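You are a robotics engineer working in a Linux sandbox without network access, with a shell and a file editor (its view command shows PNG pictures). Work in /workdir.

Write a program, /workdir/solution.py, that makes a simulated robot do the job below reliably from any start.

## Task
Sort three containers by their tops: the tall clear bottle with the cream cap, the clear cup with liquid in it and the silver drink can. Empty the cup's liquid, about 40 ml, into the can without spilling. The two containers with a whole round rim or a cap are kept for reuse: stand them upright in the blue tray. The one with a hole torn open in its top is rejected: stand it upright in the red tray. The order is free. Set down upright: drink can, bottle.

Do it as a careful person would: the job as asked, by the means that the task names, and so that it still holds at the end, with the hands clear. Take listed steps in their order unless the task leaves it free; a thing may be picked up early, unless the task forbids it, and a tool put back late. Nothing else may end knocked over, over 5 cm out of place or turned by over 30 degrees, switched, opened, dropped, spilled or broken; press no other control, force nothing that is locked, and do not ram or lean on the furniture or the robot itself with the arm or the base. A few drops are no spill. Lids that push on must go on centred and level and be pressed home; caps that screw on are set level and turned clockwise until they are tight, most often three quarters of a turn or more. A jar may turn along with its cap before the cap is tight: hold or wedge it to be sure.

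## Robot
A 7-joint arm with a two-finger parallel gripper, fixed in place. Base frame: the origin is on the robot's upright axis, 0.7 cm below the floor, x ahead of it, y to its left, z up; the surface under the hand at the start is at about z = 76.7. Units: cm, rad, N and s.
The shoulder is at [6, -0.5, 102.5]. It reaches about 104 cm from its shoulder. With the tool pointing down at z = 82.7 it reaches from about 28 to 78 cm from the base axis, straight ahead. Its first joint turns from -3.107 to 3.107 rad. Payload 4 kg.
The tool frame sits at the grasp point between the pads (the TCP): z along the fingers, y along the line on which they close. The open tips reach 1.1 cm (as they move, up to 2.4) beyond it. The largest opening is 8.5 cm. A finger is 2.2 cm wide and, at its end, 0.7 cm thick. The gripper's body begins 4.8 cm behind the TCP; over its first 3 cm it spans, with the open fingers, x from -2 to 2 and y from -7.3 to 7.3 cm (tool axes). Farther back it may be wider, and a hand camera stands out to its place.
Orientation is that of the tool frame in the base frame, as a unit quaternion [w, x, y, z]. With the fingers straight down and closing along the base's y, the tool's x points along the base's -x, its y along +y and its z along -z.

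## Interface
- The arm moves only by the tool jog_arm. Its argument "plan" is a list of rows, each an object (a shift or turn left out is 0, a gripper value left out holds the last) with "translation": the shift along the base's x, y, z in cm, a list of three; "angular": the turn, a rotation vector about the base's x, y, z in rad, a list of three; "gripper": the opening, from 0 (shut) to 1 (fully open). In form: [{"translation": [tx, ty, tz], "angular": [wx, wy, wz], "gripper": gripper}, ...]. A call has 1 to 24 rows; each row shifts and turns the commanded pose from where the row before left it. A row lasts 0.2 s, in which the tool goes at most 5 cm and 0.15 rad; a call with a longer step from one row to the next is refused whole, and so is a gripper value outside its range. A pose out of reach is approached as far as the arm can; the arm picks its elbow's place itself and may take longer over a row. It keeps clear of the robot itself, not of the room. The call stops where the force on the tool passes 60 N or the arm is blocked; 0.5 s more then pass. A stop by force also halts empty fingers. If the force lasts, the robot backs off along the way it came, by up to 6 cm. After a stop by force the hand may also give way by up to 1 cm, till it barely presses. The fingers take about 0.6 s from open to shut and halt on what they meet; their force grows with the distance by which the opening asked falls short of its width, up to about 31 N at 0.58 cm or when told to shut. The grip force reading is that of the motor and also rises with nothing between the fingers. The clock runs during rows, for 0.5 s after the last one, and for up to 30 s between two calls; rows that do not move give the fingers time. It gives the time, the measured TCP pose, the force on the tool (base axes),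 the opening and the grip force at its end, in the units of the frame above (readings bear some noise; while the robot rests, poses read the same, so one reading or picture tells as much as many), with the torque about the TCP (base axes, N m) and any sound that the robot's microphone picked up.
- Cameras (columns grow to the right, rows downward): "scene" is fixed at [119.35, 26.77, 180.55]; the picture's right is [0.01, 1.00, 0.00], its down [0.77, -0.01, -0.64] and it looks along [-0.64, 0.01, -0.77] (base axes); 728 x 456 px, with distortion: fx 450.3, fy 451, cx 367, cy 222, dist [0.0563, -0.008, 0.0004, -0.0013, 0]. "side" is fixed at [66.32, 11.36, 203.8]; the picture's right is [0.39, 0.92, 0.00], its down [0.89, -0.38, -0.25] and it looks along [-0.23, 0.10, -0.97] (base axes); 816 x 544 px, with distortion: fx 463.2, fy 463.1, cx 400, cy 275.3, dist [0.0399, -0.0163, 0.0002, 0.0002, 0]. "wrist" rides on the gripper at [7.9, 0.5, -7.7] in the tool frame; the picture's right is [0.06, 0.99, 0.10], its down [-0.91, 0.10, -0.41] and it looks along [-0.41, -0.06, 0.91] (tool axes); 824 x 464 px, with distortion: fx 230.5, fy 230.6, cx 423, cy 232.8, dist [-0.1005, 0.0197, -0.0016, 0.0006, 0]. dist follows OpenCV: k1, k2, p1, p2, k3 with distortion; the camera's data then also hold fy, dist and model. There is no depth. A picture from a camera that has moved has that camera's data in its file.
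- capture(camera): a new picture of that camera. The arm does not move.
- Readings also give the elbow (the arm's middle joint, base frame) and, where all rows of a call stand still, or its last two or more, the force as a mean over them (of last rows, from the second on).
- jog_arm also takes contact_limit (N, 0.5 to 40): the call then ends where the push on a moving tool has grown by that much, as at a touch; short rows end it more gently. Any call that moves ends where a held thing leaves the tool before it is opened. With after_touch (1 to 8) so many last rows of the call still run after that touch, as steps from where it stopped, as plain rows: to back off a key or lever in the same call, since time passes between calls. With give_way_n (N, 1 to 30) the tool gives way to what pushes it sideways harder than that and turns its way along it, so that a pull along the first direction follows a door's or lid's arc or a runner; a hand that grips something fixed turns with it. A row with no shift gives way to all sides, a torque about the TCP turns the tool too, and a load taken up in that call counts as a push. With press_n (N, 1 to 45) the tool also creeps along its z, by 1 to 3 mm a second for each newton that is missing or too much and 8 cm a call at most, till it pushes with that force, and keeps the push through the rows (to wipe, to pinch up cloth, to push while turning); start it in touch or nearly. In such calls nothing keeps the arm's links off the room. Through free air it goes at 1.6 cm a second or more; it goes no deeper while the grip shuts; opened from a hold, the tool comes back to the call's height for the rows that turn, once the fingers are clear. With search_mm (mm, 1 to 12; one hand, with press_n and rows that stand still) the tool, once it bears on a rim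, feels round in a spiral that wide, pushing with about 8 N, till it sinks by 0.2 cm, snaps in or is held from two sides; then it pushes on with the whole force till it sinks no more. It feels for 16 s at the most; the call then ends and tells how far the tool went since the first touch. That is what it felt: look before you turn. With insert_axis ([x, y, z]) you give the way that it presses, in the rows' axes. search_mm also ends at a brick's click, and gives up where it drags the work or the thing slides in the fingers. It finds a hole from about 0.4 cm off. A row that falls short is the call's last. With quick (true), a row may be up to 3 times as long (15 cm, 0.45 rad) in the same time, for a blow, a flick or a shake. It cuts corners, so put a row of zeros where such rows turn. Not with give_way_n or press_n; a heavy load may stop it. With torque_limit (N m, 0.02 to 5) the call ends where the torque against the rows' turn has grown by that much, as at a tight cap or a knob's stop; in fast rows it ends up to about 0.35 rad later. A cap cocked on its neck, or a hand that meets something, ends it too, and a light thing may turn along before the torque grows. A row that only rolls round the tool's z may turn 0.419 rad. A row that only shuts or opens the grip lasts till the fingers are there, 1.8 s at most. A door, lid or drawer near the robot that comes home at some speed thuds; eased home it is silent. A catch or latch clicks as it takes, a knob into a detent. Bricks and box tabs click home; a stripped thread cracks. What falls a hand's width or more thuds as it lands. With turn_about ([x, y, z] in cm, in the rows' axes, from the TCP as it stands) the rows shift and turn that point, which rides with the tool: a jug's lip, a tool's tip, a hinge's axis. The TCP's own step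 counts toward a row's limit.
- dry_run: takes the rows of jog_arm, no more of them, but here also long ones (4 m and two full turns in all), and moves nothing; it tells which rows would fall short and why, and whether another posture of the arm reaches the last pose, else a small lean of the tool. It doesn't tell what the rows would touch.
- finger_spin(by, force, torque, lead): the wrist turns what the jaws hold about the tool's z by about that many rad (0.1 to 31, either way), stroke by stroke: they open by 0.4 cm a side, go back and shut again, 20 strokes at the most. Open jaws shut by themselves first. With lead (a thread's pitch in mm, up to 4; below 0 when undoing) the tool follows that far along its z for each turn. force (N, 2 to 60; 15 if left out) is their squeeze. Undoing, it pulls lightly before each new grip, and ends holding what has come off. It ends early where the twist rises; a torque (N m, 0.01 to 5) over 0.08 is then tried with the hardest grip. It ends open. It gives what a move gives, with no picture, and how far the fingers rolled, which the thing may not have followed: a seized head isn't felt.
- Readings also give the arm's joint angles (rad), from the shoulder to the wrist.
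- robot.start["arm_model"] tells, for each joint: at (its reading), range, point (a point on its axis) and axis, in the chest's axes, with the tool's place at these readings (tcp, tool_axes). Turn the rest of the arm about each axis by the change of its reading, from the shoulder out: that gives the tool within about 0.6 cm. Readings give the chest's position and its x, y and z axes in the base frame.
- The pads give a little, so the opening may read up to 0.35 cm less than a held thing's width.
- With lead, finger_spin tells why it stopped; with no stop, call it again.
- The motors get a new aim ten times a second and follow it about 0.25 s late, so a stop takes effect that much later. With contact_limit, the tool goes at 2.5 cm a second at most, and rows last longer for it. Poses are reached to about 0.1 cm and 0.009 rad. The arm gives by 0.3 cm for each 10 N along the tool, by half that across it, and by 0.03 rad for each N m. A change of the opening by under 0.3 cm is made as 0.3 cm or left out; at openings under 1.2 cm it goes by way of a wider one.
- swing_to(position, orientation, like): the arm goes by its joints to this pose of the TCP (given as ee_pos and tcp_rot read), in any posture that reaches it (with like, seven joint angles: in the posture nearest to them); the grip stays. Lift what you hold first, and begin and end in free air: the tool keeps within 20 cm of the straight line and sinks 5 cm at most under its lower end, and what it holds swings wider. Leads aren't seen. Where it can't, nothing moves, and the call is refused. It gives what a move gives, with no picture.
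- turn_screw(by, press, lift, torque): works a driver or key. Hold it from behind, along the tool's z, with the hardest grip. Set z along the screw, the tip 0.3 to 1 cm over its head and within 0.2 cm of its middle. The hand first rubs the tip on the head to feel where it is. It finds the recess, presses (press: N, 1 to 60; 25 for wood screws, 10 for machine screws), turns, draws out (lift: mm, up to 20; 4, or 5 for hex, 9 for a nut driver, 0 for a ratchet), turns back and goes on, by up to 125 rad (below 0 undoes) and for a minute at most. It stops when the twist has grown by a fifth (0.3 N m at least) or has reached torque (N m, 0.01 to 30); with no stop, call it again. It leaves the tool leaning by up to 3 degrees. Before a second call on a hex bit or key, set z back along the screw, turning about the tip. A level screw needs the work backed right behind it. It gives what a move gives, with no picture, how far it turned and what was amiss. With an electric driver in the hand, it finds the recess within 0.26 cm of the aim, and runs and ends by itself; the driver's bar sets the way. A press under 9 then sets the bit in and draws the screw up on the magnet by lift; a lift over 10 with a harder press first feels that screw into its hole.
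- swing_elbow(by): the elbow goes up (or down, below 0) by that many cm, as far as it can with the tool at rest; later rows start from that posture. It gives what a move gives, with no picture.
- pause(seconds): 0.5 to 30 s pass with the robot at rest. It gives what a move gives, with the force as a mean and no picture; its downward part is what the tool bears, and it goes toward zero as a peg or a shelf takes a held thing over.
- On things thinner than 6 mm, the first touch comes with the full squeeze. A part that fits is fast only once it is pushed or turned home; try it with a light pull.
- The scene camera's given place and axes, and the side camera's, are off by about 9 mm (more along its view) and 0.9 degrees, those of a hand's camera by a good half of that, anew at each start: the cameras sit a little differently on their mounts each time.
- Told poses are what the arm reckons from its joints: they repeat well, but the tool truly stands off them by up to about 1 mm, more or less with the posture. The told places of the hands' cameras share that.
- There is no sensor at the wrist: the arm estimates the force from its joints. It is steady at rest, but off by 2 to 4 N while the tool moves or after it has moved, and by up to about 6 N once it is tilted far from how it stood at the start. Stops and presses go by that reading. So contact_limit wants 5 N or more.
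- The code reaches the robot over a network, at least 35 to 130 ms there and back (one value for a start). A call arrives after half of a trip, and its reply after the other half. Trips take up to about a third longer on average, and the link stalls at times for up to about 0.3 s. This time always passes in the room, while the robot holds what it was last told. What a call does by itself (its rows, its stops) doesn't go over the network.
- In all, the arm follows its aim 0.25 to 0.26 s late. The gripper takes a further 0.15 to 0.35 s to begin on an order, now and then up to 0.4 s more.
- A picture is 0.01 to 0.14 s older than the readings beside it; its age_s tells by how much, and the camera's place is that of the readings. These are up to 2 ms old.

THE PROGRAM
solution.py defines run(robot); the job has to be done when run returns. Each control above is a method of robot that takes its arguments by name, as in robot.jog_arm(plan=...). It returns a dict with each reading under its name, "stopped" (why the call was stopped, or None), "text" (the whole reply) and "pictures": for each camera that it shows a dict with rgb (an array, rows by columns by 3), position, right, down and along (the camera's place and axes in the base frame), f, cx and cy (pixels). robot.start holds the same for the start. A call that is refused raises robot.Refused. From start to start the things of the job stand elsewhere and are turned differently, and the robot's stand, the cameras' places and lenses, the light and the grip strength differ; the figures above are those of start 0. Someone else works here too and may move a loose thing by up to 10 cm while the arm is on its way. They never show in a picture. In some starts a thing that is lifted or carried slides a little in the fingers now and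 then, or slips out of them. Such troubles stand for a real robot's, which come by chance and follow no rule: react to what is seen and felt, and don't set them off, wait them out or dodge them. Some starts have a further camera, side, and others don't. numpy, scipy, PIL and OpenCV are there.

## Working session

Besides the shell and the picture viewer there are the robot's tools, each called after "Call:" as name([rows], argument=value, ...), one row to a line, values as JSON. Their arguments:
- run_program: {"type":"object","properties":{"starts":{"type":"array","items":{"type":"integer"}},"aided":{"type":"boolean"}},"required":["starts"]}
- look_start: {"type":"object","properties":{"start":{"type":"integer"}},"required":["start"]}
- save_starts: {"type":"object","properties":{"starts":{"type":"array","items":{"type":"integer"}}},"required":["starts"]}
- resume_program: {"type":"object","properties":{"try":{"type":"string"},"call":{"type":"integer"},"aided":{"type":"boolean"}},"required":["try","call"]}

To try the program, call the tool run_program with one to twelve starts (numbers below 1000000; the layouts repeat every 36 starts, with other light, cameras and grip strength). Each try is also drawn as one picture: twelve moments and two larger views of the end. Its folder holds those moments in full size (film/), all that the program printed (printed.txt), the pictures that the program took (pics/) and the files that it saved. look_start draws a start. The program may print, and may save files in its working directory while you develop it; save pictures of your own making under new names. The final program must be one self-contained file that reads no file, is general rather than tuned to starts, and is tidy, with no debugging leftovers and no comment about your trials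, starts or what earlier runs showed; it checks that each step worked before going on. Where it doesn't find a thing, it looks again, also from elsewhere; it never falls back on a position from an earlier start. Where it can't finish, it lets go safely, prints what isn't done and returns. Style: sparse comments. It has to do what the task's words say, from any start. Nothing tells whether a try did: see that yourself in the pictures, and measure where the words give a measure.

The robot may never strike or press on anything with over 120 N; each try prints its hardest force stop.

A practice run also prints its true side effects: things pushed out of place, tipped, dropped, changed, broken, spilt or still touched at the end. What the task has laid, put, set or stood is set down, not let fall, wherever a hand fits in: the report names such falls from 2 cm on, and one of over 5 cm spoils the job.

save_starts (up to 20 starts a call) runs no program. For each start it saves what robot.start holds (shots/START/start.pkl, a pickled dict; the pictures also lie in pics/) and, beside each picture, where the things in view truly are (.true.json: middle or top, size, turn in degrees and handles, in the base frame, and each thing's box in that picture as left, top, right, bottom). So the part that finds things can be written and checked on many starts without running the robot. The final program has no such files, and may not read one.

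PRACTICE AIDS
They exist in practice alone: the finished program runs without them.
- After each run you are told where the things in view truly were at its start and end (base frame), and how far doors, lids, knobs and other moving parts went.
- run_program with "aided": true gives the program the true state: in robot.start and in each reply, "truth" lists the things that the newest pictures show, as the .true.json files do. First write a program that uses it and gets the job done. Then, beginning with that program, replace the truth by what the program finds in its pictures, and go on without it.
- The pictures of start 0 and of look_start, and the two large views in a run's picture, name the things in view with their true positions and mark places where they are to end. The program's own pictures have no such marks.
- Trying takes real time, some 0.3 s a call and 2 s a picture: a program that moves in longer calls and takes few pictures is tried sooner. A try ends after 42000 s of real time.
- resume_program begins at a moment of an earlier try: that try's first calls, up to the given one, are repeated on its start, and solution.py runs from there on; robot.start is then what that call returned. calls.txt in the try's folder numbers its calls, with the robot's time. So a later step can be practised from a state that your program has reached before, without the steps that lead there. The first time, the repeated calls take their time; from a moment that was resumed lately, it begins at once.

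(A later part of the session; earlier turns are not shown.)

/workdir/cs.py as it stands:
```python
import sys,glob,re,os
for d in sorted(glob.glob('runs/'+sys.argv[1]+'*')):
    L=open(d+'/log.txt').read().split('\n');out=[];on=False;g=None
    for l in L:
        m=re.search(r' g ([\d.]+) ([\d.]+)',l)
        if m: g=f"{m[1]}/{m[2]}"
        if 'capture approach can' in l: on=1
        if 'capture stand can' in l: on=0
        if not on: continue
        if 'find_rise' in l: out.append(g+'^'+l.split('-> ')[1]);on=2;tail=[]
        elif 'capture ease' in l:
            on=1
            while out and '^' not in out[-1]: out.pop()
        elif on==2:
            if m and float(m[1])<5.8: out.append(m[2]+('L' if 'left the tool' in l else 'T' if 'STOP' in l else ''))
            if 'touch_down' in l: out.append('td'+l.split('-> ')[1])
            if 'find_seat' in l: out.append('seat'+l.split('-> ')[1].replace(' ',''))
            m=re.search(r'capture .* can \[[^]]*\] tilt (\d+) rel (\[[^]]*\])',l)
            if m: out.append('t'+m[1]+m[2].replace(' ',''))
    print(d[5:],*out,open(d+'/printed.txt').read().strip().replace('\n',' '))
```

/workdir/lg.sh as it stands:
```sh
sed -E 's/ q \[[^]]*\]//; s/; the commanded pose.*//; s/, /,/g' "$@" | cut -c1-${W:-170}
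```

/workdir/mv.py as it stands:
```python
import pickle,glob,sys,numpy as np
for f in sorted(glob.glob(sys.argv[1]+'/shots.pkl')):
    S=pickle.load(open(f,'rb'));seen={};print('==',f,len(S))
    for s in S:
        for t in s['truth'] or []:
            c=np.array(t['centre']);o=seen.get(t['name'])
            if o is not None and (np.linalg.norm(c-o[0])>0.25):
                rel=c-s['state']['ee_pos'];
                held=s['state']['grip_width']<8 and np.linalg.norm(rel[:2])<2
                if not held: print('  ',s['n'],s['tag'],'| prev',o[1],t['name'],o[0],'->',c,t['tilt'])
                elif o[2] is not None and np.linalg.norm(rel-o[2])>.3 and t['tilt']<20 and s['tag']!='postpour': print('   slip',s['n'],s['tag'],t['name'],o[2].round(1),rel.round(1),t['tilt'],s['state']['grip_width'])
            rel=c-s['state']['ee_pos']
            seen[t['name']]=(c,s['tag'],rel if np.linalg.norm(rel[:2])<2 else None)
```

Call:
run_program(starts=[14,15,16,17,19,20,21,22,23,24], aided=true)

```text
start 14: the program ran to its end; ended at 471 s after 237 calls; force stops 0; side effects: none; picture: runs/021_start14/film.png
truly, at the start (base frame, cm): alcohol dipping cup middle [34.0, 7.4, 79.2], turned 43.0 degrees; empty drink can middle [42.7, 19.4, 83.5], turned 10.0 degrees; blue sorting tray middle [38.9, 37.6, 78.2], turned 165.0 degrees; red sorting tray middle [34.5, 70.4, 78.2], turned -17.0 degrees; alcohol bottle middle [85.0, 22.4, 85.8], turned -155.0 degrees
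truly, at the end (base frame, cm): alcohol dipping cup middle [40.1, 41.7, 79.6], turned 39.0 degrees; empty drink can middle [34.4, 70.3, 83.9], turned 25.0 degrees; blue sorting tray middle [38.9, 37.6, 78.2], turned 165.0 degrees; red sorting tray middle [34.5, 70.4, 78.2], turned -17.0 degrees; alcohol bottle middle [37.6, 33.0, 85.0], turned -105.0 degrees; bottle cap middle [37.6, 33.0, 93.2], turned -105.0 degrees; grey heating plate plug middle [53.5, 21.7, 79.3], turned 1.0 degrees; grey USB plug middle [61.3, 21.8, 83.5], turned 1.0 degrees; power strip switch middle [57.6, 21.7, 79.1], turned to -11.0 degrees (shut -11.0, open 11.0); white phone charger middle [61.3, 21.8, 80.4], turned 1.0 degrees; yellow power strip middle [59.1, 21.8, 77.6], turned 1.0 degrees; black iron plug middle [64.9, 21.8, 79.3], turned 1.0 degrees; white charging lead middle [60.4, 13.0, 80.3]
truly, parts that move: power strip switch turns from -11 (shut) to 11 (open) degrees: -11 at the start, -11 to -11 on the way, -11 at the end; heating plate switch turns from -11 (shut) to 11 (open) degrees: -11 at the start, -11 to -11 on the way, -11 at the end; soldering iron switch turns from -11 (shut) to 11 (open) degrees: -11 at the start, -11 to -11 on the way, -11 at the end; tweezer leaf turns from 0 (shut) to 4 (open) degrees: -0 at the start, -0 to -0 on the way, -0 at the end; pliers handle turns from 0 (shut) to 32 (open) degrees: -0 at the start, -0 to -0 on the way, -0 at the end; parts scale tare button slides from 0 (shut) to 2 (open) mm: -0 at the start, -0 to -0 on the way, -0 at the end

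start 15: the program ran to its end; ended at 479 s after 233 calls; force stops 0; side effects: none; picture: runs/021_start15/film.png
truly, at the start (base frame, cm): alcohol dipping cup middle [44.4, -3.7, 78.1], turned -173.0 degrees; empty drink can middle [26.8, 14.5, 82.4], turned -76.0 degrees; blue sorting tray middle [39.3, 34.2, 77.1], turned 111.0 degrees; red sorting tray middle [30.2, 58.7, 77.1], turned 137.0 degrees; alcohol bottle middle [84.7, 22.2, 84.7], turned -154.0 degrees
truly, at the end (base frame, cm): alcohol dipping cup middle [35.1, 32.6, 78.5], turned -111.0 degrees; empty drink can middle [30.3, 58.6, 82.8], turned 4.0 degrees; blue sorting tray middle [39.3, 34.2, 77.1], turned 111.0 degrees; red sorting tray middle [30.2, 58.7, 77.1], turned 137.0 degrees; alcohol bottle middle [43.5, 35.9, 83.9], turned -127.0 degrees; bottle cap middle [43.5, 35.9, 92.1], turned -127.0 degrees; grey heating plate plug middle [53.3, 21.0, 78.2], turned 2.0 degrees; grey USB plug middle [61.1, 21.3, 82.4], turned 2.0 degrees; power strip switch middle [57.4, 21.2, 78.0], turned to -11.0 degrees (shut -11.0, open 11.0); white phone charger middle [61.1, 21.3, 79.3], turned 2.0 degrees; beige rag middle [57.9, 61.7, 75.1], its own corners [[51.1, 67.9, 75.2], [49.9, 58.1, 75.2], [64.5, 55.7, 75.1], [65.7, 65.5, 75.2]], 100% lying open; yellow power strip middle [58.9, 21.2, 76.5], turned 2.0 degrees; black iron plug middle [64.7, 21.4, 78.2], turned 2.0 degrees; white tablet frame middle [71.1, 42.0, 76.6], turned -102.0 degrees
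truly, parts that move: heating plate switch turns from -11 (shut) to 11 (open) degrees: -11 at the start, -11 to -11 on the way, -11 at the end; power strip switch turns from -11 (shut) to 11 (open) degrees: -11 at the start, -11 to -11 on the way, -11 at the end; tweezer leaf turns from 0 (shut) to 4 (open) degrees: -0 at the start, -0 to -0 on the way, -0 at the end; pliers handle turns from 0 (shut) to 32 (open) degrees: 0 at the start, 0 to 0 on the way, 0 at the end; soldering iron switch turns from -11 (shut) to 11 (open) degrees: -11 at the start, -11 to -11 on the way, -11 at the end

start 16: the program ran to its end; ended at 468 s after 236 calls; force stops 0; side effects: none; picture: runs/021_start16/film.png
truly, at the start (base frame, cm): alcohol dipping cup middle [34.9, -6.0, 79.0], turned 163.0 degrees; empty drink can middle [36.2, 7.2, 83.3], turned 109.0 degrees; blue sorting tray middle [36.6, 26.4, 78.0], turned 173.0 degrees; red sorting tray middle [30.4, 64.1, 78.0], turned -71.0 degrees; alcohol bottle middle [81.5, 16.4, 85.6], turned -153.0 degrees; grey heating plate plug middle [50.1, 14.5, 79.1], turned 3.0 degrees; grey USB plug middle [57.9, 14.9, 83.3], turned 3.0 degrees; white charging lead middle [57.3, 6.1, 80.1]; power strip switch middle [54.2, 14.7, 78.9], turned to -11.0 degrees (shut -11.0, open 11.0); white phone charger middle [57.9, 14.9, 80.2], turned 3.0 degrees; grey heating plate cord middle [52.0, -11.9, 76.7]; yellow power strip middle [55.7, 14.8, 77.4], turned 3.0 degrees; white charging plug middle [59.3, -7.0, 76.4], turned 90.0 degrees; black iron plug middle [61.5, 15.1, 79.1], turned 3.0 degrees
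truly, at the end (base frame, cm): alcohol dipping cup middle [37.0, 31.1, 79.4], turned -171.0 degrees; empty drink can middle [30.3, 64.1, 83.7], turned 145.0 degrees; blue sorting tray middle [36.6, 26.4, 78.0], turned 173.0 degrees; red sorting tray middle [30.4, 64.1, 78.0], turned -71.0 degrees; alcohol bottle middle [36.1, 21.8, 84.8], turned -119.0 degrees; bottle cap middle [36.1, 21.8, 93.0], turned -119.0 degrees; grey heating plate plug middle [50.1, 14.5, 79.1], turned 3.0 degrees; grey USB plug middle [57.9, 14.9, 83.3], turned 3.0 degrees; power strip switch middle [54.2, 14.7, 78.9], turned to -11.0 degrees (shut -11.0, open 11.0); white phone charger middle [57.9, 14.9, 80.2], turned 3.0 degrees; yellow power strip middle [55.7, 14.8, 77.4], turned 3.0 degrees; white charging lead middle [57.3, 6.1, 80.1]; black iron plug middle [61.5, 15.1, 79.1], turned 3.0 degrees; white tablet frame middle [67.0, 36.2, 77.5], turned -103.0 degrees
truly, parts that move: power strip switch turns from -11 (shut) to 11 (open) degrees: -11 at the start, -11 to -11 on the way, -11 at the end; heating plate switch turns from -11 (shut) to 11 (open) degrees: -11 at the start, -11 to -11 on the way, -11 at the end; pliers handle turns from 0 (shut) to 32 (open) degrees: -0 at the start, -0 to -0 on the way, -0 at the end; tweezer leaf turns from 0 (shut) to 4 (open) degrees: -0 at the start, -0 to -0 on the way, -0 at the end; soldering iron switch turns from -11 (shut) to 11 (open) degrees: -11 at the start, -11 to -11 on the way, -11 at the end; parts scale tare button slides from 0 (shut) to 2 (open) mm: -0 at the start, -0 to -0 on the way, -0 at the end

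start 17: the program ran to its end; ended at 484 s after 249 calls; force stops 0; side effects: none; picture: runs/021_start17/film.png
truly, at the start (base frame, cm): alcohol dipping cup middle [41.6, -6.7, 78.9], turned -164.0 degrees; empty drink can middle [28.5, 4.5, 83.2], turned 119.0 degrees; blue sorting tray middle [49.4, 19.0, 77.9], turned -108.0 degrees; red sorting tray middle [37.3, 44.4, 77.9], turned 121.0 degrees; alcohol bottle middle [86.5, 1.0, 85.5], turned -163.0 degrees
truly, at the end (base frame, cm): alcohol dipping cup middle [53.8, 17.7, 79.3], turned -106.0 degrees; empty drink can middle [37.4, 44.4, 83.6], turned -157.0 degrees; blue sorting tray middle [49.4, 19.0, 77.9], turned -108.0 degrees; red sorting tray middle [37.3, 44.4, 77.9], turned 121.0 degrees; alcohol bottle middle [44.8, 20.4, 84.7], turned -156.0 degrees; bottle cap middle [44.8, 20.4, 92.9], turned -156.0 degrees; grey USB plug middle [63.0, 3.7, 83.2], turned -7.0 degrees; grey heating plate plug middle [55.3, 4.6, 79.1], turned -7.0 degrees; white tablet frame middle [75.1, 23.5, 77.5], turned -108.0 degrees; white phone charger middle [63.0, 3.7, 80.2], turned -7.0 degrees; power strip switch middle [59.3, 4.1, 78.8], turned to -11.0 degrees (shut -11.0, open 11.0); beige rag middle [65.9, 44.1, 76.0], its own corners [[60.1, 51.3, 76.0], [57.5, 41.8, 76.0], [71.6, 37.2, 76.0], [74.2, 46.7, 76.0]], 100% lying open; yellow power strip middle [60.8, 4.0, 77.3], turned -7.0 degrees; black iron plug middle [66.6, 3.3, 79.1], turned -7.0 degrees; tweezer leaf middle [79.6, 38.6, 77.8], turned to -0.0 degrees (shut 0.0, open 4.0); curved tweezers middle [79.8, 38.6, 77.4], turned -73.0 degrees
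truly, parts that move: heating plate switch turns from -11 (shut) to 11 (open) degrees: -11 at the start, -11 to -11 on the way, -11 at the end; power strip switch turns from -11 (shut) to 11 (open) degrees: -11 at the start, -11 to -11 on the way, -11 at the end; pliers handle turns from 0 (shut) to 32 (open) degrees: 0 at the start, 0 to 0 on the way, 0 at the end; tweezer leaf turns from 0 (shut) to 4 (open) degrees: -0 at the start, -0 to -0 on the way, -0 at the end; soldering iron switch turns from -11 (shut) to 11 (open) degrees: -11 at the start, -11 to -11 on the way, -11 at the end

start 19: the program ran to its end; ended at 474 s after 244 calls; force stops 0; side effects: none; picture: runs/021_start19/film.png
truly, at the start (base frame, cm): alcohol dipping cup middle [41.4, -7.0, 78.7], turned -54.0 degrees; empty drink can middle [39.7, 8.8, 83.0], turned 161.0 degrees; blue sorting tray middle [32.5, 31.4, 77.7], turned 97.0 degrees; red sorting tray middle [31.2, 52.8, 77.7], turned 54.0 degrees; alcohol bottle middle [86.2, 18.7, 85.3], turned -153.0 degrees; grey heating plate plug middle [54.9, 16.9, 78.8], turned 3.0 degrees; grey USB plug middle [62.7, 17.3, 82.9], turned 3.0 degrees
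truly, at the end (base frame, cm): alcohol dipping cup middle [37.2, 32.0, 79.1], turned 41.0 degrees; empty drink can middle [31.3, 52.8, 83.4], turned -130.0 degrees; blue sorting tray middle [32.5, 31.4, 77.7], turned 97.0 degrees; red sorting tray middle [31.2, 52.8, 77.7], turned 54.0 degrees; alcohol bottle middle [27.9, 30.8, 84.5], turned -81.0 degrees; bottle cap middle [27.9, 30.8, 92.7], turned -81.0 degrees; grey heating plate plug middle [54.9, 16.9, 78.8], turned 3.0 degrees; power strip switch middle [59.0, 17.1, 78.6], turned to -11.0 degrees (shut -11.0, open 11.0); grey USB plug middle [62.7, 17.3, 82.9], turned 3.0 degrees; white phone charger middle [62.7, 17.3, 79.9], turned 3.0 degrees; yellow power strip middle [60.5, 17.2, 77.1], turned 3.0 degrees; white charging lead middle [62.0, 8.5, 79.8]; black iron plug middle [66.3, 17.5, 78.8], turned 3.0 degrees
truly, parts that move: heating plate switch turns from -11 (shut) to 11 (open) degrees: -11 at the start, -11 to -11 on the way, -11 at the end; power strip switch turns from -11 (shut) to 11 (open) degrees: -11 at the start, -11 to -11 on the way, -11 at the end; pliers handle turns from 0 (shut) to 32 (open) degrees: -0 at the start, -0 to -0 on the way, -0 at the end; tweezer leaf turns from 0 (shut) to 4 (open) degrees: -0 at the start, -0 to -0 on the way, -0 at the end; soldering iron switch turns from -11 (shut) to 11 (open) degrees: -11 at the start, -11 to -11 on the way, -11 at the end; parts scale tare button slides from 0 (shut) to 2 (open) mm: -0 at the start, -0 to -0 on the way, -0 at the end

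start 20: the program ran to its end; ended at 443 s after 227 calls; force stops 0; side effects: none; picture: runs/021_start20/film.png
truly, at the start (base frame, cm): alcohol dipping cup middle [33.8, -11.8, 79.4], turned 99.0 degrees; empty drink can middle [31.2, 1.5, 83.7], turned 120.0 degrees; blue sorting tray middle [34.2, 20.3, 78.4], turned -39.0 degrees; red sorting tray middle [35.2, 58.9, 78.4], turned -133.0 degrees; alcohol bottle middle [86.9, 15.2, 86.0], turned -154.0 degrees
truly, at the end (base frame, cm): alcohol dipping cup middle [37.0, 23.9, 79.8], turned 115.0 degrees; empty drink can middle [35.1, 59.0, 84.1], turned 151.0 degrees; blue sorting tray middle [34.2, 20.3, 78.4], turned -39.0 degrees; red sorting tray middle [35.2, 58.9, 78.4], turned -133.0 degrees; alcohol bottle middle [31.3, 16.5, 85.2], turned -91.0 degrees; bottle cap middle [31.3, 16.5, 93.4], turned -91.0 degrees; grey heating plate plug middle [55.5, 13.8, 79.5], turned 2.0 degrees; power strip switch middle [59.6, 14.0, 79.3], turned to -11.0 degrees (shut -11.0, open 11.0); grey USB plug middle [63.3, 14.1, 83.7], turned 2.0 degrees; white phone charger middle [63.3, 14.1, 80.6], turned 2.0 degrees; yellow power strip middle [61.1, 14.0, 77.8], turned 2.0 degrees; white charging lead middle [62.5, 5.3, 80.5]; black iron plug middle [66.9, 14.3, 79.5], turned 2.0 degrees
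truly, parts that move: power strip switch turns from -11 (shut) to 11 (open) degrees: -11 at the start, -11 to -11 on the way, -11 at the end; heating plate switch turns from -11 (shut) to 11 (open) degrees: -11 at the start, -11 to -11 on the way, -11 at the end; pliers handle turns from 0 (shut) to 32 (open) degrees: -0 at the start, -0 to -0 on the way, -0 at the end; tweezer leaf turns from 0 (shut) to 4 (open) degrees: -0 at the start, -0 to -0 on the way, -0 at the end; soldering iron switch turns from -11 (shut) to 11 (open) degrees: -11 at the start, -11 to -11 on the way, -11 at the end; parts scale tare button slides from 0 (shut) to 2 (open) mm: -0 at the start, -0 to -0 on the way, -0 at the end

start 21: the program ran to its end; ended at 470 s after 237 calls; force stops 0; side effects: none; picture: runs/021_start21/film.png
truly, at the start (base frame, cm): alcohol dipping cup middle [29.9, -12.3, 78.4], turned 137.0 degrees; empty drink can middle [43.8, -6.0, 82.7], turned -157.0 degrees; blue sorting tray middle [49.0, 21.3, 77.4], turned -30.0 degrees; red sorting tray middle [41.3, 49.3, 77.4], turned -168.0 degrees; alcohol bottle middle [85.7, -1.5, 85.0], turned -163.0 degrees
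truly, at the end (base frame, cm): alcohol dipping cup middle [46.6, 17.4, 78.8], turned 170.0 degrees; empty drink can middle [41.2, 49.3, 83.1], turned -118.0 degrees; blue sorting tray middle [49.0, 21.3, 77.4], turned -30.0 degrees; red sorting tray middle [41.3, 49.3, 77.4], turned -168.0 degrees; alcohol bottle middle [51.4, 25.2, 84.2], turned -143.0 degrees; bottle cap middle [51.4, 25.2, 92.4], turned -143.0 degrees; grey heating plate plug middle [54.5, 1.9, 78.5], turned -7.0 degrees; grey USB plug middle [62.2, 1.0, 82.7], turned -7.0 degrees; power strip switch middle [58.6, 1.4, 78.3], turned to -11.0 degrees (shut -11.0, open 11.0); white phone charger middle [62.2, 1.0, 79.6], turned -7.0 degrees; yellow power strip middle [60.1, 1.3, 76.8], turned -7.0 degrees; white charging lead middle [59.5, -7.7, 79.4]; black iron plug middle [65.8, 0.6, 78.5], turned -7.0 degrees; white tablet frame middle [75.4, 18.1, 76.9], turned -104.0 degrees; cream side rail middle [74.5, 2.5, 76.7], turned -111.0 degrees
truly, parts that move: heating plate switch turns from -11 (shut) to 11 (open) degrees: -11 at the start, -11 to -11 on the way, -11 at the end; power strip switch turns from -11 (shut) to 11 (open) degrees: -11 at the start, -11 to -11 on the way, -11 at the end; pliers handle turns from 0 (shut) to 32 (open) degrees: -0 at the start, -0 to -0 on the way, -0 at the end; tweezer leaf turns from 0 (shut) to 4 (open) degrees: -0 at the start, -0 to -0 on the way, -0 at the end; soldering iron switch turns from -11 (shut) to 11 (open) degrees: -11 at the start, -11 to -11 on the way, -11 at the end

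start 22: the program ran to its end; ended at 473 s after 241 calls; force stops 0; side effects: none; picture: runs/021_start22/film.png
truly, at the start (base frame, cm): alcohol dipping cup middle [31.4, -5.2, 79.3], turned 116.0 degrees; empty drink can middle [43.5, 2.1, 83.5], turned -165.0 degrees; blue sorting tray middle [29.6, 18.4, 78.2], turned -12.0 degrees; red sorting tray middle [32.9, 67.2, 78.2], turned 16.0 degrees; alcohol bottle middle [84.3, 25.7, 85.8], turned -150.0 degrees; grey heating plate plug middle [53.1, 22.3, 79.4], turned 6.0 degrees; grey USB plug middle [60.8, 23.1, 83.5], turned 6.0 degrees; power strip switch middle [57.2, 22.7, 79.1], turned to -11.0 degrees (shut -11.0, open 11.0); white phone charger middle [60.8, 23.1, 80.5], turned 6.0 degrees; white charging lead middle [60.6, 14.2, 80.4]; yellow power strip middle [58.6, 22.8, 77.6], turned 6.0 degrees; black iron plug middle [64.4, 23.4, 79.4], turned 6.0 degrees
truly, at the end (base frame, cm): alcohol dipping cup middle [30.4, 22.9, 79.7], turned 145.0 degrees; empty drink can middle [32.8, 67.4, 83.9], turned -122.0 degrees; blue sorting tray middle [29.6, 18.4, 78.2], turned -12.0 degrees; red sorting tray middle [32.9, 67.2, 78.2], turned 16.0 degrees; alcohol bottle middle [28.5, 13.6, 85.0], turned -87.0 degrees; bottle cap middle [28.5, 13.6, 93.3], turned -87.0 degrees; grey heating plate plug middle [53.1, 22.3, 79.4], turned 6.0 degrees; power strip switch middle [57.2, 22.7, 79.1], turned to -11.0 degrees (shut -11.0, open 11.0); grey USB plug middle [60.8, 23.1, 83.5], turned 6.0 degrees; white charging lead middle [60.6, 14.2, 80.4]; white phone charger middle [60.8, 23.1, 80.5], turned 6.0 degrees; yellow power strip middle [58.6, 22.8, 77.6], turned 6.0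 degrees; grey heating plate cord middle [56.1, -3.9, 77.0]
truly, parts that move: power strip switch turns from -11 (shut) to 11 (open) degrees: -11 at the start, -11 to -11 on the way, -11 at the end; heating plate switch turns from -11 (shut) to 11 (open) degrees: -11 at the start, -11 to -11 on the way, -11 at the end; tweezer leaf turns from 0 (shut) to 4 (open) degrees: -0 at the start, -0 to -0 on the way, -0 at the end; pliers handle turns from 0 (shut) to 32 (open) degrees: 0.1 at the start, 0.1 to 0.1 on the way, 0.1 at the end; soldering iron switch turns from -11 (shut) to 11 (open) degrees: -11 at the start, -11 to -11 on the way, -11 at the end; parts scale tare button slides from 0 (shut) to 2 (open) mm: -0 at the start, -0 to -0 on the way, -0 at the end

start 23: the program ran to its end; ended at 446 s after 226 calls; force stops 0; side effects: none; picture: runs/021_start23/film.png
truly, at the start (base frame, cm): alcohol dipping cup middle [47.5, 0.6, 78.7], turned -94.0 degrees; empty drink can middle [39.2, 8.6, 83.0], turned -102.0 degrees; blue sorting tray middle [37.1, 32.6, 77.7], turned -146.0 degrees; red sorting tray middle [38.3, 61.1, 77.7], turned -179.0 degrees; alcohol bottle middle [90.5, 16.4, 85.3], turned -158.0 degrees
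truly, at the end (base frame, cm): alcohol dipping cup middle [34.5, 36.5, 79.1], turned -59.0 degrees; empty drink can middle [38.2, 61.3, 83.4], turned -73.0 degrees; blue sorting tray middle [37.1, 32.6, 77.7], turned -146.0 degrees; red sorting tray middle [38.3, 61.1, 77.7], turned -179.0 degrees; alcohol bottle middle [39.7, 29.0, 84.5], turned -109.0 degrees; bottle cap middle [39.7, 29.0, 92.7], turned -109.0 degrees; grey heating plate plug middle [59.0, 17.4, 78.8], turned -2.0 degrees; power strip switch middle [63.1, 17.2, 78.6], turned to -11.0 degrees (shut -11.0, open 11.0)
truly, parts that move: heating plate switch turns from -11 (shut) to 11 (open) degrees: -11 at the start, -11 to -11 on the way, -11 at the end; power strip switch turns from -11 (shut) to 11 (open) degrees: -11 at the start, -11 to -11 on the way, -11 at the end; tweezer leaf turns from 0 (shut) to 4 (open) degrees: -0 at the start, -0 to -0 on the way, -0 at the end; soldering iron switch turns from -11 (shut) to 11 (open) degrees: -11 at the start, -11 to -11 on the way, -11 at the end; parts scale tare button slides from 0 (shut) to 2 (open) mm: -0 at the start, -0 to -0 on the way, -0 at the end; pliers handle turns from 0 (shut) to 32 (open) degrees: 0 at the start, 0 to 0 on the way, 0 at the end

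start 24: the program ran to its end; ended at 443 s after 225 calls; force stops 0; side effects: none; picture: runs/021_start24/film.png
truly, at the start (base frame, cm): alcohol dipping cup middle [2.4, -24.3, 78.5], turned 149.0 degrees; empty drink can middle [8.1, -35.5, 82.8], turned -20.0 degrees; blue sorting tray middle [32.7, -30.6, 77.5], turned -17.0 degrees; red sorting tray middle [56.7, -38.5, 77.5], turned 130.0 degrees; alcohol bottle middle [15.2, -83.8, 85.1], turned 111.0 degrees
truly, at the end (base frame, cm): alcohol dipping cup middle [31.3, -34.9, 78.9], turned 175.0 degrees; empty drink can middle [56.9, -38.4, 83.2], turned 7.0 degrees; blue sorting tray middle [32.7, -30.6, 77.5], turned -17.0 degrees; red sorting tray middle [56.7, -38.5, 77.5], turned 130.0 degrees; alcohol bottle middle [33.7, -26.2, 84.3], turned -169.0 degrees; bottle cap middle [33.7, -26.2, 92.5], turned -169.0 degrees; grey heating plate plug middle [16.7, -52.4, 78.6], turned -93.0 degrees; power strip switch middle [16.5, -56.5, 78.4], turned to -11.0 degrees (shut -11.0, open 11.0); grey USB plug middle [16.3, -60.2, 82.8], turned -93.0 degrees; white phone charger middle [16.3, -60.2, 79.7], turned -93.0 degrees; yellow power strip middle [16.4, -58.0, 76.9], turned -93.0 degrees; white charging lead middle [7.6, -58.6, 79.6]; black iron plug middle [16.1, -63.8, 78.6], turned -93.0 degrees
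truly, parts that move: power strip switch turns from -11 (shut) to 11 (open) degrees: -11 at the start, -11 to -11 on the way, -11 at the end; pliers handle turns from 0 (shut) to 32 (open) degrees: -0 at the start, -0 to -0 on the way, -0 at the end; tweezer leaf turns from 0 (shut) to 4 (open) degrees: -0 at the start, -0 to -0 on the way, -0 at the end
```

```bash
cd /workdir; python cs.py 021; python mv.py 'runs/02[01]*'; grep -c REFUSED runs/02[01]*/log.txt | grep -v ':0'; grep -H "left the tool\|TROUBLE\|NOTE" runs/02[01]*/log.txt | sh lg.sh | head -20
```

```text
021_start14 5.73/0.1^0.0 5.63/0.2^0.0 5.52/0.3^0.0 5.47/0.9^1.2 5.47/2.8^1.2 2.3 2.5 2.4 t0[0.0,0.2,-4.4] 2.3 2.2 2.8 td-0.4 
021_start15 5.67/0.1^0.0 5.6/0.0^0.0 5.49/0.1^0.0 5.42/2.3^1.05 1.9 2.6 1.6 2.4 t1[0.4,0.2,-4.4] 2.3 2.1 1.2 td-0.4 
021_start16 5.68/0.1^0.0 5.61/0.0^0.0 5.48/0.0^0.0 5.39/0.1^0.0 5.37/1.3^1.2 1.0 1.3 1.5 t0[-0.2,0.4,-4.4] 1.0 0.8 1.9 td-0.4 
021_start17 5.71/0.1^0.0 5.63/0.1^0.0 5.52/0.0^0.0 5.43/1.0^1.2 5.49/1.3^0.9 5.49/0.9^1.05 0.9 0.5 0.9 t0[0.5,0.0,-4.5] 0.4 0.4 0.5 td-0.4 
021_start19 5.68/0.0^0.0 5.6/0.0^0.0 5.48/0.1^0.0 5.4/0.1^0.0 5.36/2.2^1.2 1.9 1.8 1.6 1.9 t1[0.5,0.2,-4.4] 1.7 1.6 2.7 td-0.4 
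021_start20 5.71/0.1^0.0 5.6/0.0^0.0 5.51/0.0^0.0 5.48/1.9^1.2 1.9 2.1 1.6 t0[-0.2,0.5,-4.5] 1.6 1.9 3.2 td-0.4 
021_start21 5.68/0.1^0.0 5.61/0.0^0.0 5.48/0.0^0.0 5.39/0.4^1.2 5.43/0.6^1.2 1.3 1.3 1.3 t0[0.0,0.5,-4.4] 1.5 1.5 2.1 td-0.4 
021_start22 5.72/0.1^0.0 5.64/0.1^0.0 5.52/0.1^0.0 5.44/0.1^0.0 5.36/1.8^1.2 1.9 1.5 1.7 t0[-0.1,0.4,-4.4] 1.4 1.5 1.3T td0.11 
021_start23 5.73/0.0^0.0 5.64/0.0^0.0 5.52/0.5^0.0 5.47/1.1^1.2 1.2 1.3 1.7 t0[-0.2,0.6,-4.4] 1.9 1.6 1.4T td-0.24 
021_start24 5.69/0.2^0.0 5.6/0.0^0.0 5.53/0.1^0.0 5.44/1.0^1.05 0.7 0.6 0.6 t2[0.6,0.1,-4.4] 1.6 0.6 1.2 td-0.4 
== runs/020_start10/shots.pkl 53
   slip 93 line_up alcohol dipping cup [ 0.3 -0.4 -6.5] [ 0.1 -0.4 -0.8] 1 6.92
   slip 104 pour alcohol dipping cup [ 0.2 -0.9 -0.5] [ 0.1 -0.4 -0.8] 1 6.92
   116 stand cup | prev place cup alcohol dipping cup [ 36.2  19.1 100.8] -> [24.5 32.8 79.6] 0
   190 stand can | prev place can empty drink can [ 40.2  45.8 105.1] -> [32.  61.8 83.9] 0
   slip 206 place bottle alcohol bottle [ -0.1  -0.  -13. ] [ 0.  -0.1 -8.4] 1 3.21
   slip 206 place bottle bottle cap [-0.1 -0.  -4.8] [ 0.   0.  -0.1] 0 3.21
   214 stand bottle | prev place bottle alcohol bottle [ 36.    8.8 101.9] -> [30.9 26.  85. ] 0
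   214 stand bottle | prev place bottle bottle cap [ 36.    8.9 110.2] -> [30.9 26.  93.2] 0
== runs/020_start11/shots.pkl 55
   slip 95 line_up alcohol dipping cup [-0.1  0.4 -6.4] [-0.3  0.2 -0.5] 1 6.72
   slip 106 pour alcohol dipping cup [-0.4  0.4 -0.1] [-0.3  0.3 -0.5] 1 6.72
   slip 110 place cup alcohol dipping cup [-0.3  0.3 -0.5] [-0.4 -0.  -0.5] 1 6.72
   118 stand cup | prev place cup alcohol dipping cup [ 23.7  40.  101.2] -> [41.1 35.5 79.6] 0
   slip 198 place can empty drink can [ 0.3 -0.4 -4.3] [ 0.5  0.2 -4.3] 1 5.36
   206 stand can | prev place can empty drink can [ 13.2  52.7 105.2] -> [28.9 61.8 83.8] 0
   slip 222 place bottle alcohol bottle [ -0.    0.  -13.1] [-0.1 -0.  -8.4] 0 3.2
   slip 222 place bottle bottle cap [-0.   0.  -4.8] [-0.1 -0.  -0.2] 0 3.2
   230 stand bottle | prev place bottle alcohol bottle [ 34.4  28.7 101.8] -> [49.7 37.8 84.9] 0
   230 stand bottle | prev place bottle bottle cap [ 34.4  28.7 110. ] -> [49.7 37.8 93.2] 0
== runs/020_start12/shots.pkl 53
   slip 95 line_up alcohol dipping cup [ 0.2  0.4 -6.6] [-0.   0.3 -0.9] 0 6.77
   120 stand cup | prev place cup alcohol dipping cup [ 20.6  31.7 101.3] -> [37.3 25.1 79.3] 0
   slip 186 place can empty drink can [ 0.3 -0.4 -4.4] [ 0.4  0.2 -4.5] 1 5.4
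   194 stand can | prev place can empty drink can [ 17.5  45.1 104.8] -> [34.4 51.7 83.6] 0
   slip 211 place bottle alcohol bottle [  0.    0.1 -13.2] [ 0.   0.  -8.3] 0 3.2
   slip 211 place bottle bottle cap [ 0.   0.1 -5. ] [ 0.   0.1 -0.1] 0 3.2
   219 stand bottle | prev place bottle alcohol bottle [ 33.2   5.6 101.7] -> [28.3 22.9 84.7] 0
   219 stand bottle | prev place bottle bottle cap [ 33.2   5.7 109.9] -> [28.3 22.9 92.9] 0
== runs/020_start6/shots.pkl 53
   slip 94 line_up alcohol dipping cup [ 0.1 -0.4 -6.7] [ 0.1 -0.2 -1.1] 0 6.88
   slip 105 pour alcohol dipping cup [ 0.3 -0.8 -0.6] [ 0.1 -0.3 -1.1] 0 6.88
   117 stand cup | prev place cup alcohol dipping cup [ 44.9  19.7 101.4] -> [43.3 37.6 80.2] 0
   191 stand can | prev place can empty drink can [ 34.4  52.1 105.7] -> [35.3 70.  84.4] 0
   slip 207 place bottle alcohol bottle [  0.2   0.1 -13.2] [ 0.   0.1 -8.4] 0 3.2
   slip 207 place bottle bottle cap [ 0.2  0.1 -4.9] [ 0.   0.2 -0.2] 0 3.2
   215 stand bottle | prev place bottle alcohol bottle [ 40.5  29.3 102.9] -> [47.3 46.1 85.5] 0
   215 stand bottle | prev place bottle bottle cap [ 40.5  29.4 111.1] -> [47.3 46.1 93.8] 0
== runs/020_start9/shots.pkl 53
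   slip 94 line_up alcohol dipping cup [-0.1 -0.4 -6.5] [ 0.1 -0.4 -1. ] 1 6.88
   slip 105 pour alcohol dipping cup [ 0.1 -0.8 -0.5] [-0.  -0.3 -0.9] 0 6.8
   slip 116 place cup alcohol dipping cup [-0.  -0.3 -0.9] [-0.2  0.1 -0.7] 1 6.76
   124 stand cup | prev place cup alcohol dipping cup [ 26.7  28.  100.5] -> [44.5 26.  79. ] 0
   slip 190 place can empty drink can [ 0.2 -0.3 -4.4] [ 0.4  0.2 -4.3] 0 5.47
   198 stand can | prev place can empty drink can [ 16.2  47.2 104.6] -> [32.7 54.5 83.2] 0
   slip 216 place bottle alcohol bottle [ -0.    0.1 -13.2] [-0.  -0.  -8.3] 0 3.19
   slip 216 place bottle bottle cap [-0.   0.1 -4.8] [-0.   0.1 -0.1] 0 3.19
   224 stand bottle | prev place bottle alcohol bottle [ 35.6   7.5 101.3] -> [35.4 25.5 84.3] 0
   224 stand bottle | prev place bottle bottle cap [ 35.6   7.6 109.5] -> [35.4 25.5 92.6] 0
== runs/021_start14/shots.pkl 53
   slip 94 line_up alcohol dipping cup [ 0.2 -0.5 -6.7] [ 0.2 -0.7 -1.1] 0 6.91
   slip 105 pour alcohol dipping cup [ 0.5 -1.1 -0.4] [ 0.2 -0.7 -1.1] 0 6.91
   117 stand cup | prev place cup alcohol dipping cup [ 43.5  24.  100.7] -> [40.1 41.7 79.6] 0
   191 stand can | prev place can empty drink can [ 33.8  52.2 105.2] -> [34.4 70.3 83.9] 0
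   slip 207 place bottle alcohol bottle [  0.   -0.1 -13.1] [-0.  -0.2 -8.4] 0 3.2
   slip 207 place bottle bottle cap [ 0.  -0.1 -4.9] [-0.  -0.2 -0.1] 0 3.2
   215 stand bottle | prev place bottle alcohol bottle [ 36.4  15.  102.1] -> [37.6 33.  85. ] 0
   215 stand bottle | prev place bottle bottle cap [ 36.4  15.  110.4] -> [37.6 33.  93.2] 0
== runs/021_start15/shots.pkl 51
   slip 95 line_up alcohol dipping cup [-0.1  0.5 -6.6] [-0.3  0.2 -0.9] 0 6.83
   slip 106 pour alcohol dipping cup [-0.6  0.6 -0.5] [-0.3  0.3 -0.9] 0 6.83
   120 stand cup | prev place cup alcohol dipping cup [17.4 36.3 99.8] -> [35.1 32.6 78.5] 0
   slip 178 place can empty drink can [ 0.3 -0.4 -4.3] [ 0.4  0.2 -4.4] 1 5.42
   186 stand can | prev place can empty drink can [ 14.3  50.2 104.1] -> [30.3 58.6 82.8] 0
   slip 203 place bottle alcohol bottle [  0.    0.1 -13.1] [-0.1 -0.  -8.4] 0 3.15
   slip 203 place bottle bottle cap [ 0.   0.1 -4.9] [ 0.  -0.  -0.1] 0 3.15
   211 stand bottle | prev place bottle alcohol bottle [ 27.   28.6 100.8] -> [43.5 35.9 83.9] 0
   211 stand bottle | prev place bottle bottle cap [ 27.1  28.6 109.1] -> [43.5 35.9 92.1] 0
== runs/021_start16/shots.pkl 53
   34 survey | prev survey rubber band [69.4 59.8 77.3] -> [72.  52.4 77.3] 0
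   slip 93 line_up alcohol dipping cup [-0.1 -0.4 -6.6] [ 0.1 -0.3 -1. ] 0 6.89
   slip 104 pour alcohol dipping cup [ 0.2 -0.8 -0.6] [ 0.  -0.4 -1. ] 0 6.89
   116 stand cup | prev place cup alcohol dipping cup [ 41.7  13.7 100.6] -> [37.  31.1 79.4] 0
   190 stand can | prev place can empty drink can [ 39.1  48.4 105. ] -> [30.3 64.1 83.7] 0
   slip 206 place bottle alcohol bottle [  0.1  -0.1 -13.2] [-0.1 -0.  -8.4] 0 3.17
   slip 206 place bottle bottle cap [ 0.1 -0.1 -5. ] [ 0.  -0.  -0.2] 0 3.17
   214 stand bottle | prev place bottle alcohol bottle [ 34.7   3.9 101.9] -> [36.1 21.8 84.8] 0
   214 stand bottle | prev place bottle bottle cap [ 34.8   3.9 110.1] -> [36.1 21.8 93. ] 0
== runs/021_start17/shots.pkl 55
   slip 94 line_up alcohol dipping cup [ 0.1  0.5 -6.7] [-0.1  0.3 -0.8] 1 6.75
   slip 105 pour alcohol dipping cup [-0.1  0.7 -0.4] [-0.1  0.3 -0.4] 2 6.72
   117 stand cup | prev place cup alcohol dipping cup [ 38.2  26.6 101.1] -> [53.8 17.7 79.3] 0
   slip 194 place can empty drink can [ 0.1 -0.5 -4.5] [ 0.5  0.  -4.5] 0 5.49
   202 stand can | prev place can empty drink can [ 19.3  42.8 104.8] -> [37.4 44.4 83.6] 0
   slip 219 place bottle alcohol bottle [  0.1  -0.1 -13.1] [-0.  -0.  -8.3] 1 3.16
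   slip 219 place bottle bottle cap [ 0.1 -0.1 -4.9] [ 0.1 -0.  -0.1] 1 3.16
   227 stand bottle | prev place bottle alcohol bottle [ 28.3  27.2 101.9] -> [44.8 20.4 84.7] 0
   227 stand bottle | prev place bottle bottle cap [ 28.4  27.2 110.1] -> [44.8 20.4 92.9] 0
== runs/021_start19/shots.pkl 53
   slip 95 line_up alcohol dipping cup [ 0.1  0.3 -6.5] [-0.2  0.3 -1. ] 1 6.88
   slip 106 pour alcohol dipping cup [-0.2  0.8 -0.5] [-0.2  0.4 -0.9] 1 6.88
   slip 110 place cup alcohol dipping cup [-0.2  0.4 -0.9] [-0.3  0.1 -0.9] 1 6.84
   118 stand cup | prev place cup alcohol dipping cup [ 19.7  36.4 100.4] -> [37.2 32.  79.1] 0
   slip 187 place can empty drink can [ 0.4 -0.3 -4.5] [ 0.5  0.2 -4.4] 1 5.36
   195 stand can | prev place can empty drink can [ 14.9  45.3 104.6] -> [31.3 52.8 83.4] 0
   slip 214 place bottle alcohol bottle [ -0.1   0.1 -13.1] [ 0.  -0.  -8.3] 0 3.16
   slip 214 place bottle bottle cap [-0.1  0.1 -4.9] [ 0.   0.1 -0.1] 0 3.16
   222 stand bottle | prev place bottle alcohol bottle [ 32.5  13.4 101.5] -> [27.9 30.8 84.5] 0
   222 stand bottle | prev place bottle bottle cap [ 32.5  13.5 109.7] -> [27.9 30.8 92.7] 0
== runs/021_start20/shots.pkl 51
   slip 94 line_up alcohol dipping cup [-0.1 -0.4 -6.6] [ 0.1 -0.3 -0.9] 1 6.87
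   slip 105 pour alcohol dipping cup [ 0.1 -0.8 -0.5] [-0.  -0.  -0.4] 1 6.73
   117 stand cup | prev place cup alcohol dipping cup [ 36.2   5.9 101.5] -> [37.  23.9 79.8] 0
   slip 172 place can empty drink can [ 0.1  0.6 -4.4] [-0.2  0.5 -4.5] 0 5.48
   180 stand can | prev place can empty drink can [ 42.3  42.4 105.3] -> [35.1 59.  84.1] 0
   slip 197 place bottle alcohol bottle [  0.1   0.1 -13.1] [ 0.   0.  -8.4] 0 3.16
   slip 197 place bottle bottle cap [ 0.1  0.1 -4.9] [ 0.   0.  -0.1] 0 3.16
   205 stand bottle | prev place bottle alcohol bottle [ 32.4  -1.3 102.2] -> [31.3 16.5 85.2] 0
   205 stand bottle | prev place bottle bottle cap [ 32.4  -1.3 110.5] -> [31.3 16.5 93.4] 0
== runs/021_start21/shots.pkl 53
   slip 94 line_up alcohol dipping cup [-0.3 -0.4 -6.6] [-0.1 -0.4 -0.9] 0 6.8
   slip 105 pour alcohol dipping cup [-0.3 -0.8 -0.5] [-0.1 -0.4 -0.8] 0 6.8
   slip 109 place cup alcohol dipping cup [-0.1 -0.4 -0.8] [-0.  -0.3 -0.3] 1 6.71
   117 stand cup | prev place cup alcohol dipping cup [ 47.5  -0.6 100.7] -> [46.6 17.4 78.8] 0
   slip 183 place can empty drink can [ 0.3  0.4 -4.4] [ 0.   0.5 -4.4] 0 5.43
   191 stand can | prev place can empty drink can [ 42.6  31.4 104.4] -> [41.2 49.3 83.1] 0
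   slip 207 place bottle alcohol bottle [ -0.    0.  -13.1] [ 0.1  0.  -8.4] 0 3.19
   slip 207 place bottle bottle cap [-0.   0.  -4.9] [ 0.1  0.  -0.2] 0 3.19
   215 stand bottle | prev place bottle alcohol bottle [ 39.7  11.7 101.2] -> [51.4 25.2 84.2] 0
   215 stand bottle | prev place bottle bottle cap [ 39.7  11.7 109.4] -> [51.4 25.2 92.4] 0
== runs/021_start22/shots.pkl 53
   slip 94 line_up alcohol dipping cup [-0.2 -0.4 -6.4] [-0.  -0.4 -0.8] 0 6.92
   slip 105 pour alcohol dipping cup [-0.1 -0.8 -0.5] [-0.1 -0.3 -0.8] 0 6.92
   117 stand cup | prev place cup alcohol dipping cup [ 37.5   6.2 101. ] -> [30.4 22.9 79.7] 0
   192 stand can | prev place can empty drink can [ 38.5  50.3 105.2] -> [32.8 67.4 83.9] 0
   slip 210 place bottle alcohol bottle [ -0.1   0.1 -13.2] [-0.  -0.1 -8.3] 1 3.2
   slip 210 place bottle bottle cap [-0.1  0.1 -4.9] [ 0.1  0.  -0.1] 0 3.2
   218 stand bottle | prev place bottle alcohol bottle [ 32.1  -3.9 101.9] -> [28.5 13.6 85. ] 0
   218 stand bottle | prev place bottle bottle cap [ 32.2  -3.8 110.1] -> [28.5 13.6 93.3] 0
== runs/021_start23/shots.pkl 51
   slip 94 line_up alcohol dipping cup [-0.1 -0.5 -6.5] [ 0.1 -0.5 -0.9] 1 6.85
   slip 105 pour alcohol dipping cup [ 0.1 -0.9 -0.4] [ 0.  -0.3 -0.4] 3 6.72
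   117 stand cup | prev place cup alcohol dipping cup [ 44.   21.2 100.8] -> [34.5 36.5 79.1] 0
   180 stand can | prev place can empty drink can [ 45.1  44.6 104.6] -> [38.2 61.3 83.4] 0
   slip 196 place bottle alcohol bottle [  0.   0. -13.] [-0.1  0.1 -8.2] 0 3.21
   slip 196 place bottle bottle cap [ 0.   0.  -4.8] [0. 0. 0.] 0 3.21
   204 stand bottle | prev place bottle alcohol bottle [ 39.8  11.  101.6] -> [39.7 29.  84.5] 0
   204 stand bottle | prev place bottle bottle cap [ 39.9  10.9 109.8] -> [39.7 29.  92.7] 0
== runs/021_start24/shots.pkl 51
   slip 92 line_up alcohol dipping cup [-0.5  0.  -6.7] [-0.5 -0.  -1.1] 0 6.91
   slip 103 pour alcohol dipping cup [-1.  -0.1 -0.5] [-0.4 -0.  -1.1] 1 6.91
   115 stand cup | prev place cup alcohol dipping cup [ 15.1 -42.7 100. ] -> [ 31.3 -34.9  78.9] 0
   178 stand can | prev place can empty drink can [ 38.8 -39.3 104.4] -> [ 56.9 -38.4  83.2] 0
   slip 195 place bottle alcohol bottle [  0.1   0.  -13.1] [-0.1  0.1 -8.3] 0 3.17
   slip 195 place bottle bottle cap [ 0.1  0.  -4.9] [ 0.1 -0.  -0.1] 0 3.17
   203 stand bottle | prev place bottle alcohol bottle [ 16.  -28.3 101.3] -> [ 33.7 -26.2  84.3] 0
   203 stand bottle | prev place bottle bottle cap [ 16.1 -28.4 109.5] -> [ 33.7 -26.2  92.5] 0
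runs/020_start11/log.txt:1
runs/020_start12/log.txt:1
runs/020_start9/log.txt:2
runs/021_start15/log.txt:2
runs/021_start19/log.txt:1
runs/020_start10/log.txt:111 jog_arm 298.6 [24.13,33.06,80.48] F [0.2,-0.9,2.2] g 6.96 51.4 STOP stopped in row 17: the force on the tool changed by as much as was asked
runs/020_start10/log.txt:209 jog_arm 482.6 [30.84,26.16,93.31] F [-0.9,-0.4,1.0] g 3.21 45.9 STOP stopped in row 17: the force on the tool changed by as much as was asked
runs/020_start11/log.txt:113 jog_arm 352.4 [41.51,35.45,80.09] F [-0.4,-3.6,2.4] g 6.72 34.7 STOP stopped in row 17: the force on the tool changed by as much as was asked
runs/020_start11/log.txt:225 jog_arm 562.3 [49.9,37.94,93.37] F [-0.7,-4.7,2.2] g 3.2 59.4 STOP stopped in row 16: the force on the tool changed by as much as was asked
runs/020_start12/log.txt:115 jog_arm 344.0 [37.63,25.05,79.69] F [1.8,-0.9,2.7] g 6.71 18.0 STOP stopped in row 17: the force on the tool changed by as much as was asked
runs/020_start12/log.txt:214 jog_arm 528.8 [28.28,22.93,93.09] F [-0.6,0.1,0.8] g 3.2 17.9 STOP stopped in row 16: the force on the tool changed by as much as was asked
runs/020_start6/log.txt:112 jog_arm 302.9 [43.37,37.93,81.2] F [0.1,-1.3,-0.8] g 6.88 18.8 STOP stopped in row 18: the force on the tool changed by as much as was asked
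runs/020_start6/log.txt:210 jog_arm 492.6 [47.15,46.0,93.89] F [0.6,-2.1,-0.3] g 3.2 19.7 STOP stopped in row 18: the force on the tool changed by as much as was asked
runs/020_start9/log.txt:119 jog_arm 395.0 [44.94,26.04,79.31] F [3.3,1.7,-1.5] g 6.69 15.2 STOP stopped in row 21: the force on the tool changed by as much as was asked
runs/020_start9/log.txt:219 jog_arm 588.7 [35.35,25.55,92.72] F [-0.6,-2.5,-1.5] g 3.19 26.6 STOP stopped in row 17: the force on the tool changed by as much as was asked
runs/021_start14/log.txt:112 jog_arm 268.3 [40.05,42.41,80.72] F [-1.0,0.0,-0.5] g 6.96 19.8 STOP stopped in row 16: the force on the tool changed by as much as was asked
runs/021_start14/log.txt:210 jog_arm 434.4 [37.58,33.19,93.35] F [-0.8,0.2,0.3] g 3.2 20.1 STOP stopped in row 17: the force on the tool changed by as much as was asked
runs/021_start15/log.txt:115 jog_arm 282.7 [35.46,32.54,79.41] F [-0.1,0.6,1.6] g 6.83 48.3 STOP stopped in row 16: the force on the tool changed by as much as was asked
runs/021_start15/log.txt:206 jog_arm 441.4 [43.52,35.88,92.22] F [-1.4,0.9,0.4] g 3.15 50.5 STOP stopped in row 17: the force on the tool changed by as much as was asked
runs/021_start16/log.txt:111 jog_arm 268.6 [36.93,31.51,80.38] F [-0.9,-1.7,-0.5] g 6.89 16.5 STOP stopped in row 17: the force on the tool changed by as much as was aske
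runs/021_start16/log.txt:209 jog_arm 431.8 [36.08,21.87,93.19] F [-0.8,-0.4,-0.2] g 3.17 16.8 STOP stopped in row 16: the force on the tool changed by as much as was aske
runs/021_start17/log.txt:112 jog_arm 276.7 [54.15,17.52,79.85] F [2.4,-0.2,3.1] g 6.72 44.4 STOP stopped in row 18: the force on the tool changed by as much as was asked
runs/021_start17/log.txt:222 jog_arm 450.9 [44.91,20.41,93.11] F [2.5,0.8,3.0] g 3.16 73.1 STOP stopped in row 17: the force on the tool changed by as much as was asked
runs/021_start19/log.txt:113 jog_arm 270.3 [37.47,31.96,80.02] F [0.6,1.3,-0.2] g 6.84 34.2 STOP stopped in row 18: the force on the tool changed by as much as was asked
runs/021_start19/log.txt:217 jog_arm 439.0 [27.9,30.87,92.88] F [2.1,-2.0,1.3] g 3.16 39.0 STOP stopped in row 17: the force on the tool changed by as much as was asked
```

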